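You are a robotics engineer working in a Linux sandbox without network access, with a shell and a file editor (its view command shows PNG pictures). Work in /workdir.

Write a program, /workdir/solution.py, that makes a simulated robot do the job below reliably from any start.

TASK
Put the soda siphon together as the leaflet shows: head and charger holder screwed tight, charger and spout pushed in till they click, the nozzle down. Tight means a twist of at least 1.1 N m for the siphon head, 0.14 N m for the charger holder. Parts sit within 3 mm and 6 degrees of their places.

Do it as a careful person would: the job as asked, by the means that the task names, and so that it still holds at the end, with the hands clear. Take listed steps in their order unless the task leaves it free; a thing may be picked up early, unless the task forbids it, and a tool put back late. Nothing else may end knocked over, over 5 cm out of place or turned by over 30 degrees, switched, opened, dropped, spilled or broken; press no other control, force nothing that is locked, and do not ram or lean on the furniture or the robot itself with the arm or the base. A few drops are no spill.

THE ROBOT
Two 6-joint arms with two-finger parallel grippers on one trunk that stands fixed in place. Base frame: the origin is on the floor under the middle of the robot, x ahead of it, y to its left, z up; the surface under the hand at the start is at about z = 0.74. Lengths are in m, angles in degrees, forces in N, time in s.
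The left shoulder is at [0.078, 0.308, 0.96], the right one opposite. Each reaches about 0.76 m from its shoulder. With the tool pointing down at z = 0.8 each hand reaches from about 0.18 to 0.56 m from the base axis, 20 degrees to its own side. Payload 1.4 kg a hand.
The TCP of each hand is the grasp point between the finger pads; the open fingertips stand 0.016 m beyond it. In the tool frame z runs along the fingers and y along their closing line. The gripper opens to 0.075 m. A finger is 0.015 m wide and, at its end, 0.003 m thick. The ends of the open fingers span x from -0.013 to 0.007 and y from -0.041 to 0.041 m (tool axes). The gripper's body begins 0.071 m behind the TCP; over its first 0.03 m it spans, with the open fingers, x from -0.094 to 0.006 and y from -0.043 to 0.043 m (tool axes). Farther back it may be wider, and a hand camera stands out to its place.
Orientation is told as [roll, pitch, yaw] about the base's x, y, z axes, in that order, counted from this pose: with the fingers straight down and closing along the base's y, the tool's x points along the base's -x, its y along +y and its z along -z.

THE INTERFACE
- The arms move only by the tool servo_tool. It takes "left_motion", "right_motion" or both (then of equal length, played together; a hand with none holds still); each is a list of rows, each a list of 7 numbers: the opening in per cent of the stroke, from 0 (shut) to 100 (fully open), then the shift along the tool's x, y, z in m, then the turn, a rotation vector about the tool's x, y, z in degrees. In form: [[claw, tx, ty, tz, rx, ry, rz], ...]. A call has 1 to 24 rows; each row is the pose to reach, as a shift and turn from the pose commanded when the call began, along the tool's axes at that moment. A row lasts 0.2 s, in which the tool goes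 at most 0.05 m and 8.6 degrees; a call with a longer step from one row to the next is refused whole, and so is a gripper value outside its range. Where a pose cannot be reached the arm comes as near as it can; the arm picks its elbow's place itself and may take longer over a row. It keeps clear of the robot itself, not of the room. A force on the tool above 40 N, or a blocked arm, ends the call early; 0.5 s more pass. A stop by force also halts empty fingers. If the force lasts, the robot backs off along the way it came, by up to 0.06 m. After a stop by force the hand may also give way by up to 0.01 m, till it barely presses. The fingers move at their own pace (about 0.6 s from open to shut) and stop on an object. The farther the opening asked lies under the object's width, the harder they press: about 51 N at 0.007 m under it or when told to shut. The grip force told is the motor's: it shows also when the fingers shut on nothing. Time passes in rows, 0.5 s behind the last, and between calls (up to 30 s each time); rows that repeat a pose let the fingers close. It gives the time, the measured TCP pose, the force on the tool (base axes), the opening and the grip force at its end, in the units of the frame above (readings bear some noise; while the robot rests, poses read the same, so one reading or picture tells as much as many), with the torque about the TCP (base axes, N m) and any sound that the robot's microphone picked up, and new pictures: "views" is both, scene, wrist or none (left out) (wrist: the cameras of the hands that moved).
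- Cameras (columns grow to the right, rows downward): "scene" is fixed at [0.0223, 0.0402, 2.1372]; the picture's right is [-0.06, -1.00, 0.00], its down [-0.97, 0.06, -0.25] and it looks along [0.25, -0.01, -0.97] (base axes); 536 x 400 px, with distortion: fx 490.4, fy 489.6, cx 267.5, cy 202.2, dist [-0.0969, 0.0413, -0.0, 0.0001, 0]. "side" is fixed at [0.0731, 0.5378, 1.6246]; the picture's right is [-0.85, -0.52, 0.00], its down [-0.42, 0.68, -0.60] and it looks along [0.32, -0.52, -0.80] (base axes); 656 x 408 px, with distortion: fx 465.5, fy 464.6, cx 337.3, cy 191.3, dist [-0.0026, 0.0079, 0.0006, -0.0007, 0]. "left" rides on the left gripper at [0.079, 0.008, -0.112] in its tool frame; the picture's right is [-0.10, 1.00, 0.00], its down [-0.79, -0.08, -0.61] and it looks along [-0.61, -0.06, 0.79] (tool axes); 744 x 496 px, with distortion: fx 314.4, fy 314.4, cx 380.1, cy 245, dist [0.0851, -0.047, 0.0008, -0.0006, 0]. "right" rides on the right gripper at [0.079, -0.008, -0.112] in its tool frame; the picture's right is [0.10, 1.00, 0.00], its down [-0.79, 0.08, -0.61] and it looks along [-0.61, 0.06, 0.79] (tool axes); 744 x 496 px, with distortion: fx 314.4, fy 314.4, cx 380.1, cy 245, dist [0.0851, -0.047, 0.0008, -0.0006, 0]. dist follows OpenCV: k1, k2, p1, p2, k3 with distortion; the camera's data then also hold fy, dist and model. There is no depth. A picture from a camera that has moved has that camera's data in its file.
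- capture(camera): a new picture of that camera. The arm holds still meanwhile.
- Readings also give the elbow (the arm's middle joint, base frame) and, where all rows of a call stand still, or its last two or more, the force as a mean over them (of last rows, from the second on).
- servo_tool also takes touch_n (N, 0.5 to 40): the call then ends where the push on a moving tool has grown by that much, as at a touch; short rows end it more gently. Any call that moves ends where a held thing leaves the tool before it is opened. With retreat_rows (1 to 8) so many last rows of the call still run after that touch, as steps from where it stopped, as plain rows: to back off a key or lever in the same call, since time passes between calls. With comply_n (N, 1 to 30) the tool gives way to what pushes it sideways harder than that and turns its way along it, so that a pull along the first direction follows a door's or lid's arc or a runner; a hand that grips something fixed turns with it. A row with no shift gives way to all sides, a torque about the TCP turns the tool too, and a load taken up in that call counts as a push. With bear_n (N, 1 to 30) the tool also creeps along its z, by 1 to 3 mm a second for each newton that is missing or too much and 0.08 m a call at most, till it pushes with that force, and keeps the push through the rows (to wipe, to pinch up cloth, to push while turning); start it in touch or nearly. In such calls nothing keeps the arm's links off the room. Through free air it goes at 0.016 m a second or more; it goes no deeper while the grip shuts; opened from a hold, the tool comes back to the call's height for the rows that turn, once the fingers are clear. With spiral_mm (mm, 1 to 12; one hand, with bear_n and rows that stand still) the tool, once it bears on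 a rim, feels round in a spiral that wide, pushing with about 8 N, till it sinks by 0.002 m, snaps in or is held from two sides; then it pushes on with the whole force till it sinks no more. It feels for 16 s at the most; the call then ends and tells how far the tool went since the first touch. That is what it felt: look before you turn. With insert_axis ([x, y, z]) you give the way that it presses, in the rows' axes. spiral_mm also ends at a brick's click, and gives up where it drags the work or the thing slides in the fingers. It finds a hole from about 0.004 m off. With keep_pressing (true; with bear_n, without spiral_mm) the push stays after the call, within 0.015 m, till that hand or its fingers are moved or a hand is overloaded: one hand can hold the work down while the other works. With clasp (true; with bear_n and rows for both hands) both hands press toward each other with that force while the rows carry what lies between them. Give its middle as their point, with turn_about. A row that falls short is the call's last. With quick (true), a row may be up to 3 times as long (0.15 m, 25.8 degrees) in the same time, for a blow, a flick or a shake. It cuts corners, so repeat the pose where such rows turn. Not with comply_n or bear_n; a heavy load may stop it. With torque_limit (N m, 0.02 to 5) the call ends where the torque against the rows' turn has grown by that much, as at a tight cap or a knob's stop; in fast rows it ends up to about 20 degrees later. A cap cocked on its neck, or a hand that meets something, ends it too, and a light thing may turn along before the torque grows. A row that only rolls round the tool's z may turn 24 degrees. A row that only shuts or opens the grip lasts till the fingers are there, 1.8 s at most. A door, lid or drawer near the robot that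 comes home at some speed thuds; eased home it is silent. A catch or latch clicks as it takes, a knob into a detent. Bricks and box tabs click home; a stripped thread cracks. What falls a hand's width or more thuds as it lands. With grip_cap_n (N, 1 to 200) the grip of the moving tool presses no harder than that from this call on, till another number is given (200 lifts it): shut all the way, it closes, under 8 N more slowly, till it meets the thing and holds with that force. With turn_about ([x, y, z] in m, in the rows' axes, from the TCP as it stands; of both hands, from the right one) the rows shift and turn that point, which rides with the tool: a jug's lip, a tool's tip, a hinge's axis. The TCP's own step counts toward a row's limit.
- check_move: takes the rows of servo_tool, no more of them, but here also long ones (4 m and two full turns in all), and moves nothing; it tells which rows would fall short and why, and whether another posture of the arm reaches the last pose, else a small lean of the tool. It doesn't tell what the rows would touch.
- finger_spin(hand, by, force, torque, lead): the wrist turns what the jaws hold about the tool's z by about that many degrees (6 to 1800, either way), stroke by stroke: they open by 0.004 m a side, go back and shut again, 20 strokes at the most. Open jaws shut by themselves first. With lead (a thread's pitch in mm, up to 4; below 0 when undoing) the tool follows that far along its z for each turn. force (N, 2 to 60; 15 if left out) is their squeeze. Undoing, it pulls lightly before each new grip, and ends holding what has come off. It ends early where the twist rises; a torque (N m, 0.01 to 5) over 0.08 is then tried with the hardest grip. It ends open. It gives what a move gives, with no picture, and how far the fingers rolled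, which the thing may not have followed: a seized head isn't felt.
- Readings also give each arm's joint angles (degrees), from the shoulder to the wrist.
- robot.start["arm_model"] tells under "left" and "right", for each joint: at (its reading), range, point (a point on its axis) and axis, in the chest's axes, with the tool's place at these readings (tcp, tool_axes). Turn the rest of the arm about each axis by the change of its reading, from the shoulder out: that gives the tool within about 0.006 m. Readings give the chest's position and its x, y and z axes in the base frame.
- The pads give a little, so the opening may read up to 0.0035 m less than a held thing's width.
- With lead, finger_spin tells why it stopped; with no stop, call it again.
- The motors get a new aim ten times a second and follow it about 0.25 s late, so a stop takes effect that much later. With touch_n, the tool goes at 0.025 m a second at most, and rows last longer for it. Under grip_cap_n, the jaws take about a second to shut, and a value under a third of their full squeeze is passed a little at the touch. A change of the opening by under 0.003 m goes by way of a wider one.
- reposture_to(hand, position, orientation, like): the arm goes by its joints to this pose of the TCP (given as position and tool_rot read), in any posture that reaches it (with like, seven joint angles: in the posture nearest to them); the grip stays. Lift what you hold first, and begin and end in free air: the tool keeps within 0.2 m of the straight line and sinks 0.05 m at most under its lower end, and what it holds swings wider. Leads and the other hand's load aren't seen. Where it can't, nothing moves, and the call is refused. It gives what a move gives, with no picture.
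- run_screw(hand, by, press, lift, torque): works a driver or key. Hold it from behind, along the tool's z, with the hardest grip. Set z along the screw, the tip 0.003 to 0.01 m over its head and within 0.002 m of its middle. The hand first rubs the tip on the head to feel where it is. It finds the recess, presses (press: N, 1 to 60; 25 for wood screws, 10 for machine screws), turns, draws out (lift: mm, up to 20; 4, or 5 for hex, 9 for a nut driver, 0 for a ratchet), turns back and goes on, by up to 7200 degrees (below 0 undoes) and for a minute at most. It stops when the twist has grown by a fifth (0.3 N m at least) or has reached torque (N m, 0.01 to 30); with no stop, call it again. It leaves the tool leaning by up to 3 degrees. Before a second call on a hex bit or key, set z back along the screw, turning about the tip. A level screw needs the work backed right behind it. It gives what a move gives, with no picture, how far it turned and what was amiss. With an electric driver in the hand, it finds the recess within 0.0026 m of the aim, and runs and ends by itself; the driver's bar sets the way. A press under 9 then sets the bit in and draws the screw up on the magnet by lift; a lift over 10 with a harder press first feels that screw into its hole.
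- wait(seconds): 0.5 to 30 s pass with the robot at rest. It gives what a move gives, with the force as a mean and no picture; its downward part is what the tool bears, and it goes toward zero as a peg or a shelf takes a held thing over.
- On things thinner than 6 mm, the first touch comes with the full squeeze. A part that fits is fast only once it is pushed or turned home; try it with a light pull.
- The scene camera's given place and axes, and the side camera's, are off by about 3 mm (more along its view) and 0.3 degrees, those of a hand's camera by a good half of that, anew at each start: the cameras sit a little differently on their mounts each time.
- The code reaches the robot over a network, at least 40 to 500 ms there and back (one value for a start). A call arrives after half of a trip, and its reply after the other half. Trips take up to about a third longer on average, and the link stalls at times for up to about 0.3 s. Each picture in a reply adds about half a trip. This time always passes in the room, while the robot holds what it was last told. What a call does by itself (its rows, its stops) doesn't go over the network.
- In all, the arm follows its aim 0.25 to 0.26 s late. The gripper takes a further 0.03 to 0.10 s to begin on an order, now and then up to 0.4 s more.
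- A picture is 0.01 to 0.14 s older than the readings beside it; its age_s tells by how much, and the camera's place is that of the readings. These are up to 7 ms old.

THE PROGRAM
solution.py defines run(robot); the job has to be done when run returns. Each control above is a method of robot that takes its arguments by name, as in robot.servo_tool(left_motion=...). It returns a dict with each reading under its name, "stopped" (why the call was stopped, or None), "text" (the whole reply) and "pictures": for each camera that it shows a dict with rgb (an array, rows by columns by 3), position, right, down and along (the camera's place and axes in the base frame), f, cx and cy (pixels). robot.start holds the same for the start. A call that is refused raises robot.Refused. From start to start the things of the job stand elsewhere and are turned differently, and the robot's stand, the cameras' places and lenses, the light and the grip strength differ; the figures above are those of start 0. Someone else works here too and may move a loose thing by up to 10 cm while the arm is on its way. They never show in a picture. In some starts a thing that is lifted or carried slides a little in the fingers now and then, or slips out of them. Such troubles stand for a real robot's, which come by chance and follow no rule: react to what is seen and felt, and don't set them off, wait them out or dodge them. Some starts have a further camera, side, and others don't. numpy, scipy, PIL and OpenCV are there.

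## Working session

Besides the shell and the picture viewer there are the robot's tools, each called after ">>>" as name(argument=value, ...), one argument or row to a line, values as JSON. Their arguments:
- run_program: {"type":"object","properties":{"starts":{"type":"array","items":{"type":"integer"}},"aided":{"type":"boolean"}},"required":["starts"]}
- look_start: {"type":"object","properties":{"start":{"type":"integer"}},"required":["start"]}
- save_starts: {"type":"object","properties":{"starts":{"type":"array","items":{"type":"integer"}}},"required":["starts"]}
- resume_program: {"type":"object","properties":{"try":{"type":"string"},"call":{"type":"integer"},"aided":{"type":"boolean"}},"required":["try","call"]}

Start 0 reads:
clock: 0.0
left_position: [0.2892, 0.4231, 0.9549]
left_tool_rot: [-0.1, 1.0, 0.5]
left_force: [0.4, -0.5, 0.4]
left_ft_torque: [-0.01, 0.01, 0.03]
left_width: 0.075
left_grip_force: 0.1
left_joint angles: [-24.1, 7.2, 0.0, 102.8, 70.9, 90.3, -23.6]
left_elbow: [0.1084, 0.3237, 1.2216]
right_position: [0.3351, -0.2063, 0.9567]
right_tool_rot: [0.6, 0.2, 0.3]
right_force: [0.2, 0.5, 0.3]
right_ft_torque: [0.02, -0.02, 0.03]
right_width: 0.0752
right_grip_force: 0.0
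right_joint angles: [16.1, 13.4, 0.0, 94.9, 71.7, 89.4, 15.8]
right_elbow: [0.1389, -0.2778, 1.2184]
chest position: [-0.0001, -0.0, 0.9599]
chest axes: [[1.0, 0.0, 0.0], [0.0, 1.0, 0.0], [0.0, 0.0, 1.0]]
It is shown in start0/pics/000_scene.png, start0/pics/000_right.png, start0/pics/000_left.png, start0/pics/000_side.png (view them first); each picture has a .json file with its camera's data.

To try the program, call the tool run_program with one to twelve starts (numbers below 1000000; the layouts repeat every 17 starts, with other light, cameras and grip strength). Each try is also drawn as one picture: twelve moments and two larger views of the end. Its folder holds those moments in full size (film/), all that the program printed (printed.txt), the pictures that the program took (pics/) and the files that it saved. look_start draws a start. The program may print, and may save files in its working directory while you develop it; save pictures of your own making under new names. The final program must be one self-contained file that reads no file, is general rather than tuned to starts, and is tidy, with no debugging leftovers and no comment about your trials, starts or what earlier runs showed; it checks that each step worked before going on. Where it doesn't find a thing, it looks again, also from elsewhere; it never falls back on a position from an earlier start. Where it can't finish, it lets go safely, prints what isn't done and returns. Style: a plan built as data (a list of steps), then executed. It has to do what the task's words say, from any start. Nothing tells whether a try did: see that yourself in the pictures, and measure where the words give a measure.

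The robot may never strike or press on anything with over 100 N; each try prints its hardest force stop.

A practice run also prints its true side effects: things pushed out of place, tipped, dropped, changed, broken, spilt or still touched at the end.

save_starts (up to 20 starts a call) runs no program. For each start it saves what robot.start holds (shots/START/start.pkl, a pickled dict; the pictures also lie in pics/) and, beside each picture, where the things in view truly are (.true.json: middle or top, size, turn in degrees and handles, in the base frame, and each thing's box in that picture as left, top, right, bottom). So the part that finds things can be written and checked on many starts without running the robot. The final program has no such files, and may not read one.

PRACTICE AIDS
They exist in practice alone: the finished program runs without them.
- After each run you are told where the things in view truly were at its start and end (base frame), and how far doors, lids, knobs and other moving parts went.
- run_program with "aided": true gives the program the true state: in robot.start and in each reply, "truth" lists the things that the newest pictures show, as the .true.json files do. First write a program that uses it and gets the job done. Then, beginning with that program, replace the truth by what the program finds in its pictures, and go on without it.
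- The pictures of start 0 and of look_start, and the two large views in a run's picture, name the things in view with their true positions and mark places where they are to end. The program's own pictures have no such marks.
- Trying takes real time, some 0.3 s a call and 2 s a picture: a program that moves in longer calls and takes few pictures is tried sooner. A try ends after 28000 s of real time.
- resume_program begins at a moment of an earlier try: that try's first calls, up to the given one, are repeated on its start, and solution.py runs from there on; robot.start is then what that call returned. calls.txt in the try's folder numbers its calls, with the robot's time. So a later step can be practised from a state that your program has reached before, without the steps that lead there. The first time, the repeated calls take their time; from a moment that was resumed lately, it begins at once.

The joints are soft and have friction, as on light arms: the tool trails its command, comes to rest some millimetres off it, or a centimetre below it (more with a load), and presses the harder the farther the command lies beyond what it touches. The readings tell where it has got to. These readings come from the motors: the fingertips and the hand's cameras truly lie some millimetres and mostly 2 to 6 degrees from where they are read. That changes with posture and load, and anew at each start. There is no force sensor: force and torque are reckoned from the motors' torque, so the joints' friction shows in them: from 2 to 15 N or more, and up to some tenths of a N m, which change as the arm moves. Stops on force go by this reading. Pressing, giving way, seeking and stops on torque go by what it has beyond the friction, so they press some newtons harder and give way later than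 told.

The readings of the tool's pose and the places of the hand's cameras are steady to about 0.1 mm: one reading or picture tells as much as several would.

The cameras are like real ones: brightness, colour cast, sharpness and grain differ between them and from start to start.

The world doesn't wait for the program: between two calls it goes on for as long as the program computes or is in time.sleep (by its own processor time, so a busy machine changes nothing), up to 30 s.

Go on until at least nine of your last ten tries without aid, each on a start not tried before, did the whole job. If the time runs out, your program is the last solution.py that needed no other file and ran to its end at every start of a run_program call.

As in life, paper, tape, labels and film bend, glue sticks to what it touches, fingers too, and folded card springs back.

```bash
cd /workdir; ls -laR . | head -50; cat start0/pics/*.json; nproc; free -g; python3 -V; pip list 2>/dev/null
```

```text
.:
total 16
drwxr-xr-x  4 agent agent 4096 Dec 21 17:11 .
drwxr-xr-x 22 root  root  4096 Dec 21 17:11 ..
drwxr-xr-x  2 agent agent 4096 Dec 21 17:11 pics
drwxr-xr-x  3 agent agent 4096 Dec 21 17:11 start0

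./pics:
total 8
drwxr-xr-x 2 agent agent 4096 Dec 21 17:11 .
drwxr-xr-x 4 agent agent 4096 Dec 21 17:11 ..

./start0:
total 12
drwxr-xr-x 3 agent agent 4096 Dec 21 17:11 .
drwxr-xr-x 4 agent agent 4096 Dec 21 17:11 ..
drwxr-xr-x 2 agent agent 4096 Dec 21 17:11 pics

./start0/pics:
total 1584
drwxr-xr-x 2 agent agent   4096 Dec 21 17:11 .
drwxr-xr-x 3 agent agent   4096 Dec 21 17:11 ..
-rw-r--r-- 1 agent agent    275 Jan  1  1970 000_left.json
-rw-r--r-- 1 agent agent 448729 Jan  1  1970 000_left.png
-rw-r--r-- 1 agent agent    274 Jan  1  1970 000_right.json
-rw-r--r-- 1 agent agent 459688 Jan  1  1970 000_right.png
-rw-r--r-- 1 agent agent    274 Jan  1  1970 000_scene.json
-rw-r--r-- 1 agent agent 296370 Jan  1  1970 000_scene.png
-rw-r--r-- 1 agent agent    277 Jan  1  1970 000_side.json
-rw-r--r-- 1 agent agent 383043 Jan  1  1970 000_side.png
{"position": [0.2115, 0.43, 1.0687], "right": [0.0878, 0.9961, -0.0039], "down": [0.7986, -0.068, 0.5981], "along": [0.5955, -0.0556, -0.8014], "f": 314.4, "cx": 380.1, "cy": 245.0, "fy": 314.4, "dist": [0.0851, -0.047, 0.0008, -0.0006, 0], "model": "radial", "age_s": 0.024}{"position": [0.2567, -0.2159, 1.068], "right": [-0.1039, 0.9945, 0.01], "down": [0.7889, 0.0764, 0.6098], "along": [0.6057, 0.0712, -0.7924], "f": 314.4, "cx": 380.1, "cy": 245.0, "fy": 314.4, "dist": [0.0851, -0.047, 0.0008, -0.0006, 0], "model": "radial", "age_s": 0.047}{"position": [0.0223, 0.0402, 2.1372], "right": [-0.0569, -0.9984, 0.0], "down": [-0.9655, 0.0551, -0.2547], "along": [0.2543, -0.0145, -0.967], "f": 490.4, "cx": 267.5, "cy": 202.2, "fy": 489.6, "dist": [-0.0969, 0.0413, -0.0, 0.0001, 0], "model": "radial", "age_s": 0.025}{"position": [0.0731, 0.5378, 1.6246], "right": [-0.8519, -0.5237, 0.0], "down": [-0.4172, 0.6787, -0.6045], "along":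 [0.3166, -0.515, -0.7966], "f": 465.5, "cx": 337.3, "cy": 191.3, "fy": 464.6, "dist": [-0.0026, 0.0079, 0.0006, -0.0007, 0], "model": "radial", "age_s": 0.016}2
               total        used        free      shared  buff/cache   available
Mem:               3           0           3           0           0           3
Swap:              0           0           0
Python 3.13.15
```

View /workdir/start0/pics/000_scene.png

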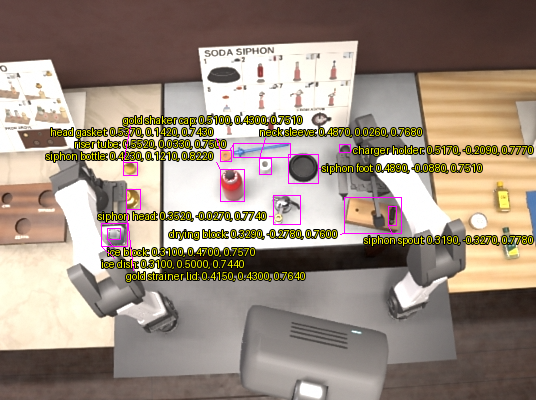

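View /workdir/start0/pics/000_right.png

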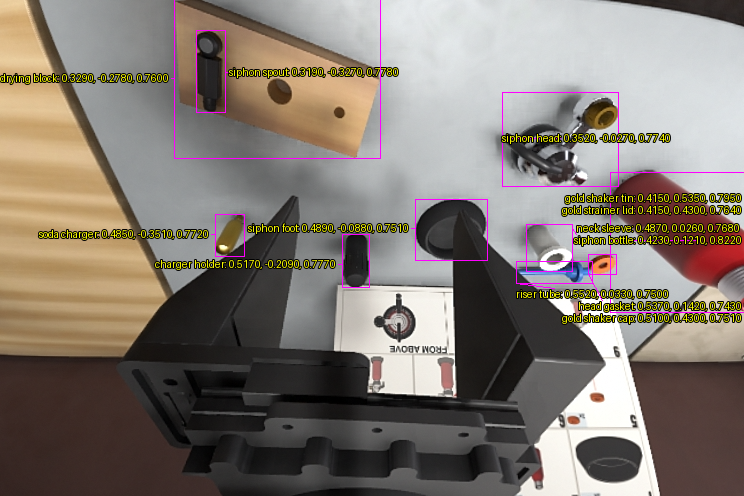

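View /workdir/start0/pics/000_left.png

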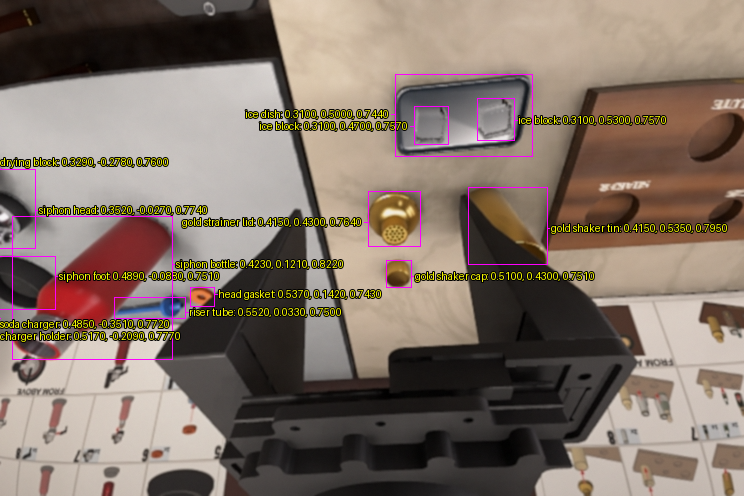

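View /workdir/start0/pics/000_side.png

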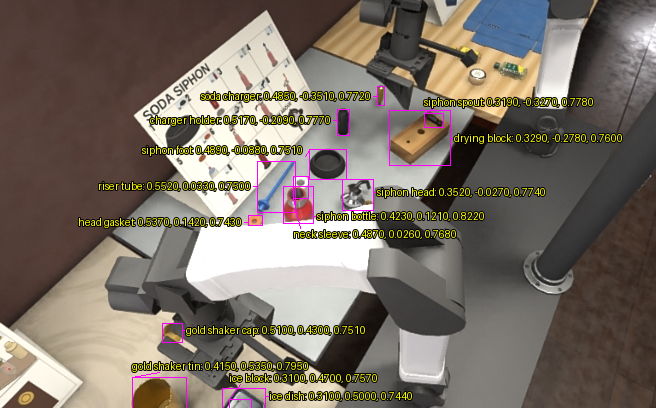

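>>> save_starts(
  starts=[0,1,2,3,4,5,6,7,8,9,10,11,12,13,14,15,16],
)

```text
shots/0: start.pkl, pics/000_scene.true.json, pics/000_right.true.json, pics/000_left.true.json, pics/000_side.true.json
shots/1: start.pkl, pics/000_scene.true.json, pics/000_right.true.json, pics/000_left.true.json, pics/000_side.true.json
shots/2: start.pkl, pics/000_scene.true.json, pics/000_right.true.json, pics/000_left.true.json, pics/000_side.true.json
shots/3: start.pkl, pics/000_scene.true.json, pics/000_right.true.json, pics/000_left.true.json, pics/000_side.true.json
shots/4: start.pkl, pics/000_scene.true.json, pics/000_right.true.json, pics/000_left.true.json, pics/000_side.true.json
shots/5: start.pkl, pics/000_scene.true.json, pics/000_right.true.json, pics/000_left.true.json, pics/000_side.true.json
shots/6: start.pkl, pics/000_scene.true.json, pics/000_right.true.json, pics/000_left.true.json, pics/000_side.true.json
shots/7: start.pkl, pics/000_scene.true.json, pics/000_right.true.json, pics/000_left.true.json, pics/000_side.true.json
shots/8: start.pkl, pics/000_scene.true.json, pics/000_right.true.json, pics/000_left.true.json, pics/000_side.true.json
shots/9: start.pkl, pics/000_scene.true.json, pics/000_right.true.json, pics/000_left.true.json, pics/000_side.true.json
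shots/10: start.pkl, pics/000_scene.true.json, pics/000_right.true.json, pics/000_left.true.json, pics/000_side.true.json
shots/11: start.pkl, pics/000_scene.true.json, pics/000_right.true.json, pics/000_left.true.json, pics/000_side.true.json
shots/12: start.pkl, pics/000_scene.true.json, pics/000_right.true.json, pics/000_left.true.json, pics/000_side.true.json
shots/13: start.pkl, pics/000_scene.true.json, pics/000_right.true.json, pics/000_left.true.json, pics/000_side.true.json
shots/14: start.pkl, pics/000_scene.true.json, pics/000_right.true.json, pics/000_left.true.json, pics/000_side.true.json
shots/15: start.pkl, pics/000_scene.true.json, pics/000_right.true.json, pics/000_left.true.json, pics/000_side.true.json
shots/16: start.pkl, pics/000_scene.true.json, pics/000_right.true.json, pics/000_left.true.json, pics/000_side.true.json
```

```bash
cd /workdir; ls -R shots | head -40; python3 -c "
import numpy, scipy, cv2, PIL; print(numpy.__version__, scipy.__version__, cv2.__version__, PIL.__version__)
import importlib
for m in ['matplotlib','torch','sklearn','skimage','numba','mujoco']:
    try: importlib.import_module(m); print(m,'ok')
    except Exception as e: print(m,'no')
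"; which gcc g++ cc
```

```text
shots:
0
1
10
11
12
13
14
15
16
2
3
4
5
6
7
8
9

shots/0:
pics
start.pkl

shots/0/pics:
000_left.json
000_left.png
000_left.true.json
000_right.json
000_right.png
000_right.true.json
000_scene.json
000_scene.png
000_scene.true.json
000_side.json
000_side.png
000_side.true.json

shots/1:
pics
start.pkl
2.3.5 1.16.1 4.12.0 12.3.0
matplotlib no
torch no
sklearn no
skimage no
numba no
mujoco okwhich: no gcc in (/usr/local/sbin:/usr/local/bin:/usr/sbin:/usr/bin:/sbin:/bin)
which: no g++ in (/usr/local/sbin:/usr/local/bin:/usr/sbin:/usr/bin:/sbin:/bin)
which: no cc in (/usr/local/sbin:/usr/local/bin:/usr/sbin:/usr/bin:/sbin:/bin)
```

```bash
cd /workdir; cat shots/0/pics/000_scene.true.json; echo; cat shots/0/pics/000_right.true.json; echo; python3 -c "
import pickle,numpy as np
d=pickle.load(open('shots/0/start.pkl','rb'))
for k,v in d.items():
    if k=='pictures':
        for c,p in v.items(): print(c,{a:(b if a!='rgb' else b.shape) for a,b in p.items()})
    else: print(k,':',v)
"
```

```text
{"time_s": 0.0, "things": [{"name": "siphon foot", "centre": [0.489, -0.088, 0.751], "size": [0.09, 0.09, 0.022], "yaw": 30.0, "tilt": 0, "foot_top_z": [0.74, 0.762], "box": [288, 154, 318, 183]}, {"name": "siphon bottle", "centre": [0.423, 0.121, 0.822], "size": [0.06, 0.06, 0.165], "yaw": 33.0, "tilt": 0, "foot_top_z": [0.74, 0.905], "box": [220, 169, 244, 201]}, {"name": "neck sleeve", "centre": [0.487, 0.026, 0.768], "size": [0.035, 0.035, 0.056], "yaw": -180.0, "tilt": 0, "foot_top_z": [0.74, 0.796], "box": [259, 158, 271, 174]}, {"name": "riser tube", "centre": [0.552, 0.033, 0.75], "size": [0.03, 0.03, 0.171], "yaw": -172.0, "tilt": 86, "foot_top_z": [0.729, 0.771], "box": [233, 143, 290, 157]}, {"name": "head gasket", "centre": [0.537, 0.142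, 0.743], "size": [0.032, 0.03, 0.007], "yaw": 130.0, "tilt": 0, "foot_top_z": [0.74, 0.747], "box": [220, 150, 231, 161]}, {"name": "siphon head", "centre": [0.352, -0.027, 0.774], "size": [0.091, 0.076, 0.069], "yaw": 160.0, "tilt": 0, "foot_top_z": [0.74, 0.809], "box": [273, 195, 300, 224]}, {"name": "siphon spout", "centre": [0.319, -0.327, 0.778], "size": [0.017, 0.034, 0.055], "yaw": -104.0, "tilt": 90, "foot_top_z": [0.76, 0.795], "box": [388, 206, 396, 225]}, {"name": "soda charger", "centre": [0.485, -0.351, 0.772], "size": [0.018, 0.018, 0.065], "yaw": 150.0, "tilt": 0, "foot_top_z": [0.74, 0.805]}, {"name": "charger holder", "centre": [0.517, -0.209, 0.777], "size": [0.03, 0.03, 0.074], "yaw": -31.0, "tilt": 0, "foot_top_z": [0.74, 0.814], "box": [339, 144, 350, 152]}, {"name": "ice block", "centre": [0.31, 0.47, 0.757], "size": [0.027, 0.027, 0.027], "yaw": -96.0, "tilt": 0, "foot_top_z": [0.744, 0.771], "box": [107, 228, 120, 239]}, {"name": "drying block", "centre": [0.329, -0.278, 0.76], "size": [0.15, 0.07, 0.04], "yaw": -104.0, "tilt": 0, "foot_top_z": [0.74, 0.78], "box": [344, 197, 401, 233]}, {"name": "ice block", "centre": [0.31, 0.53, 0.757], "size": [0.027, 0.027, 0.027], "yaw": -82.0, "tilt": 0, "foot_top_z": [0.744, 0.771]}, {"name": "ice dish", "centre": [0.31, 0.5, 0.744], "size": [0.125, 0.065, 0.009], "yaw": -90.0, "tilt": 0, "foot_top_z": [0.74, 0.749], "box": [101, 223, 127, 246]}, {"name": "gold strainer lid", "centre": [0.415, 0.43, 0.764], "size": [0.062, 0.062, 0.049], "yaw": -90.0, "tilt": 0, "foot_top_z": [0.74, 0.789], "box": [126, 189, 140, 209]}, {"name": "gold shaker tin", "centre": [0.415, 0.535, 0.795], "size": [0.06, 0.06, 0.11], "yaw": -90.0, "tilt": 0, "foot_top_z": [0.74, 0.85]}, {"name": "gold shaker cap", "centre": [0.51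, 0.43, 0.751], "size": [0.035, 0.035, 0.022], "yaw": -90.0, "tilt": 0, "foot_top_z": [0.74, 0.762], "box": [123, 162, 137, 175]}]}
{"time_s": 0.0, "things": [{"name": "siphon foot", "centre": [0.489, -0.088, 0.751], "size": [0.09, 0.09, 0.022], "yaw": 30.0, "tilt": 0, "foot_top_z": [0.74, 0.762], "box": [415, 199, 487, 260]}, {"name": "siphon bottle", "centre": [0.423, 0.121, 0.822], "size": [0.06, 0.06, 0.165], "yaw": 33.0, "tilt": 0, "foot_top_z": [0.74, 0.905], "box": [610, 172, 784, 312]}, {"name": "neck sleeve", "centre": [0.487, 0.026, 0.768], "size": [0.035, 0.035, 0.056], "yaw": -180.0, "tilt": 0, "foot_top_z": [0.74, 0.796], "box": [526, 224, 572, 271]}, {"name": "riser tube", "centre": [0.552, 0.033, 0.75], "size": [0.03, 0.03, 0.171], "yaw": -172.0, "tilt": 86, "foot_top_z": [0.729, 0.771], "box": [516, 261, 592, 283]}, {"name": "head gasket", "centre": [0.537, 0.142, 0.743], "size": [0.032, 0.03, 0.007], "yaw": 130.0, "tilt": 0, "foot_top_z": [0.74, 0.747], "box": [588, 254, 616, 274]}, {"name": "siphon head", "centre": [0.352, -0.027, 0.774], "size": [0.091, 0.076, 0.069], "yaw": 160.0, "tilt": 0, "foot_top_z": [0.74, 0.809], "box": [502, 92, 618, 186]}, {"name": "siphon spout", "centre": [0.319, -0.327, 0.778], "size": [0.017, 0.034, 0.055], "yaw": -104.0, "tilt": 90, "foot_top_z": [0.76, 0.795], "box": [196, 30, 225, 112]}, {"name": "soda charger", "centre": [0.485, -0.351, 0.772], "size": [0.018, 0.018, 0.065], "yaw": 150.0, "tilt": 0, "foot_top_z": [0.74, 0.805], "box": [215, 214, 244, 256]}, {"name": "charger holder", "centre": [0.517, -0.209, 0.777], "size": [0.03, 0.03, 0.074], "yaw": -31.0, "tilt": 0, "foot_top_z": [0.74, 0.814], "box": [342, 234, 369, 287]}, {"name": "ice block", "centre": [0.31, 0.47, 0.757], "size": [0.027, 0.027, 0.027], "yaw":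 -96.0, "tilt": 0, "foot_top_z": [0.744, 0.771]}, {"name": "drying block", "centre": [0.329, -0.278, 0.76], "size": [0.15, 0.07, 0.04], "yaw": -104.0, "tilt": 0, "foot_top_z": [0.74, 0.78], "box": [174, -1, 380, 158]}, {"name": "ice block", "centre": [0.31, 0.53, 0.757], "size": [0.027, 0.027, 0.027], "yaw": -82.0, "tilt": 0, "foot_top_z": [0.744, 0.771]}, {"name": "ice dish", "centre": [0.31, 0.5, 0.744], "size": [0.125, 0.065, 0.009], "yaw": -90.0, "tilt": 0, "foot_top_z": [0.74, 0.749]}, {"name": "gold strainer lid", "centre": [0.415, 0.43, 0.764], "size": [0.062, 0.062, 0.049], "yaw": -90.0, "tilt": 0, "foot_top_z": [0.74, 0.789], "box": [813, 184, 836, 235]}, {"name": "gold shaker tin", "centre": [0.415, 0.535, 0.795], "size": [0.06, 0.06, 0.11], "yaw": -90.0, "tilt": 0, "foot_top_z": [0.74, 0.85], "box": [834, 207, 836, 230]}, {"name": "gold shaker cap", "centre": [0.51, 0.43, 0.751], "size": [0.035, 0.035, 0.022], "yaw": -90.0, "tilt": 0, "foot_top_z": [0.74, 0.762], "box": [777, 247, 809, 274]}]}
stopped : None
text : clock: 0.0
left_position: [0.2892, 0.4231, 0.9549]
left_tool_rot: [-0.1, 1.0, 0.5]
left_force: [0.4, -0.5, 0.4]
left_ft_torque: [-0.01, 0.01, 0.03]
left_width: 0.075
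left_grip_force: 0.1
left_joint angles: [-24.1, 7.2, 0.0, 102.8, 70.9, 90.3, -23.6]
left_elbow: [0.1084, 0.3237, 1.2216]
right_position: [0.3351, -0.2063, 0.9567]
right_tool_rot: [0.6, 0.2, 0.3]
right_force: [0.2, 0.5, 0.3]
right_ft_torque: [0.02, -0.02, 0.03]
right_width: 0.0752
right_grip_force: 0.0
right_joint angles: [16.1, 13.4, 0.0, 94.9, 71.7, 89.4, 15.8]
right_elbow: [0.1389, -0.2778, 1.2184]
chest position: [-0.0001, -0.0, 0.9599]
chest axes: [[1.0, 0.0, 0.0], [0.0, 1.0, 0.0], [0.0, 0.0, 1.0]]
clock : 0.0
left_position : [0.2892, 0.4231, 0.9549]
left_tool_rot : [-0.1, 1.0, 0.5]
left_force : [0.4, -0.5, 0.4]
left_ft_torque : [-0.01, 0.01, 0.03]
left_width : 0.075
left_grip_force : 0.1
left_joint angles : [-24.1, 7.2, 0.0, 102.8, 70.9, 90.3, -23.6]
left_elbow : [0.1084, 0.3237, 1.2216]
right_position : [0.3351, -0.2063, 0.9567]
right_tool_rot : [0.6, 0.2, 0.3]
right_force : [0.2, 0.5, 0.3]
right_ft_torque : [0.02, -0.02, 0.03]
right_width : 0.0752
right_grip_force : 0.0
right_joint angles : [16.1, 13.4, 0.0, 94.9, 71.7, 89.4, 15.8]
right_elbow : [0.1389, -0.2778, 1.2184]
chest position : [-0.0001, -0.0, 0.9599]
chest axes : [[1.0, 0.0, 0.0], [0.0, 1.0, 0.0], [0.0, 0.0, 1.0]]
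scene {'position': array([0.0223, 0.0402, 2.1372]), 'right': array([-0.0569, -0.9984,  0.    ]), 'down': array([-0.9655,  0.0551, -0.2547]), 'along': array([ 0.2543, -0.0145, -0.967 ]), 'f': 490.4, 'cx': 267.5, 'cy': 202.2, 'fy': 489.6, 'dist': array([-0.0969,  0.0413, -0.    ,  0.0001,  0.    ]), 'model': 'radial', 'age_s': 0.025, 'rgb': (400, 536, 3)}
right {'position': array([ 0.2567, -0.2159,  1.068 ]), 'right': array([-0.1039,  0.9945,  0.01  ]), 'down': array([0.7889, 0.0764, 0.6098]), 'along': array([ 0.6057,  0.0712, -0.7924]), 'f': 314.4, 'cx': 380.1, 'cy': 245.0, 'fy': 314.4, 'dist': array([ 0.0851, -0.047 ,  0.0008, -0.0006,  0.    ]), 'model': 'radial', 'age_s': 0.047, 'rgb': (496, 744, 3)}
left {'position': array([0.2115, 0.43  , 1.0687]), 'right': array([ 0.0878,  0.9961, -0.0039]), 'down': array([ 0.7986, -0.068 ,  0.5981]), 'along': array([ 0.5955, -0.0556, -0.8014]), 'f': 314.4, 'cx': 380.1, 'cy': 245.0, 'fy': 314.4, 'dist': array([ 0.0851, -0.047 ,  0.0008, -0.0006,  0.    ]), 'model': 'radial', 'age_s': 0.024, 'rgb': (496, 744, 3)}
side {'position': array([0.0731, 0.5378, 1.6246]), 'right': array([-0.8519, -0.5237,  0.    ]), 'down': array([-0.4172,  0.6787, -0.6045]), 'along': array([ 0.3166, -0.515 , -0.7966]), 'f': 465.5, 'cx': 337.3, 'cy': 191.3, 'fy': 464.6, 'dist': array([-0.0026,  0.0079,  0.0006, -0.0007,  0.    ]), 'model': 'radial', 'age_s': 0.016, 'rgb': (408, 656, 3)}
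arm_model : {'left': {'at': [-24.14, 7.21, 0.0, 102.82, 70.93, 90.29, -23.61], 'range': [[-148.0, 173.0], [-88.0, 118.0], [0.0, 0.0], [2.0, 175.0], [-88.0, 88.0], [2.0, 178.0], [-118.0, 118.0]], 'point': [[0.06, 0.3, -0.0409], [0.0783, 0.3082, 0.0], [0.0783, 0.3082, 0.0], [0.1085, 0.3217, 0.2619], [0.3373, 0.4242, 0.2343], [0.3722, 0.4399, 0.1597], [0.3356, 0.4237, 0.1251]], 'axis': [[0.0, 0.0, -1.0], [-0.4089, 0.9126, 0.0], [0.0, 0.0, 0.0], [-0.4089, 0.9126, 0.0], [-0.4089, 0.9126, 0.0], [0.9124, 0.4089, -0.0168], [0.0174, 0.0023, 0.9998]], 'slides': [False, False, False, False, False, False, False], 'tcp': [0.2893, 0.423, -0.0052], 'tool_axes': [[-0.9998, -0.0092, 0.0174], [-0.0093, 1.0, -0.0021], [-0.0174, -0.0023, -0.9998]]}, 'right': {'at': [16.12, 13.44, 0.0, 94.86, 71.73, 89.4, 15.78], 'range': [[-148.0, 173.0], [-88.0, 118.0], [0.0, 0.0], [2.0, 175.0], [-88.0, 88.0], [2.0, 178.0], [-118.0, 118.0]], 'point': [[0.06, -0.3, -0.0409], [0.0792, -0.2944, 0.0], [0.0792, -0.2944, 0.0], [0.1382, -0.2774, 0.2568], [0.3797, -0.2076, 0.2368], [0.4176, -0.1966, 0.1628], [0.3796, -0.2073, 0.1275]], 'axis': [[0.0, 0.0, 1.0], [-0.2776, 0.9607, 0.0], [0.0, 0.0, 0.0], [-0.2776, 0.9607, 0.0], [-0.2776, 0.9607, 0.0], [-0.9607, -0.2776, 0.0006], [-0.0035, 0.0099, -0.9999]], 'slides': [False, False, False, False, False, False, False], 'tcp': [0.3351, -0.2062, -0.0033], 'tool_axes': [[-1.0, -0.006, 0.0035], [-0.0059, 0.9999, 0.0099], [-0.0035, 0.0099, -0.9999]]}}
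```

```bash
cd /workdir; mkdir -p v; python3 -c "
import cv2,numpy as np
ims=[cv2.imread(f'shots/{i}/pics/000_scene.png') for i in range(17)]
print([i.shape for i in ims])
for k in range(0,17,6):
    g=[cv2.resize(im[20:280,90:470],None,fx=2,fy=2,interpolation=cv2.INTER_CUBIC) for im in ims[k:k+6]]
    while len(g)<6: g.append(np.zeros_like(g[0]))
    cv2.imwrite(f'v/scenes{k}.png',np.vstack([np.hstack(g[0:2]),np.hstack(g[2:4]),np.hstack(g[4:6])]))
"
```

```text
[(400, 536, 3), (400, 536, 3), (400, 536, 3), (400, 536, 3), (400, 536, 3), (400, 536, 3), (400, 536, 3), (400, 536, 3), (400, 536, 3), (400, 536, 3), (400, 536, 3), (400, 536, 3), (400, 536, 3), (400, 536, 3), (400, 536, 3), (400, 536, 3), (400, 536, 3)]
```

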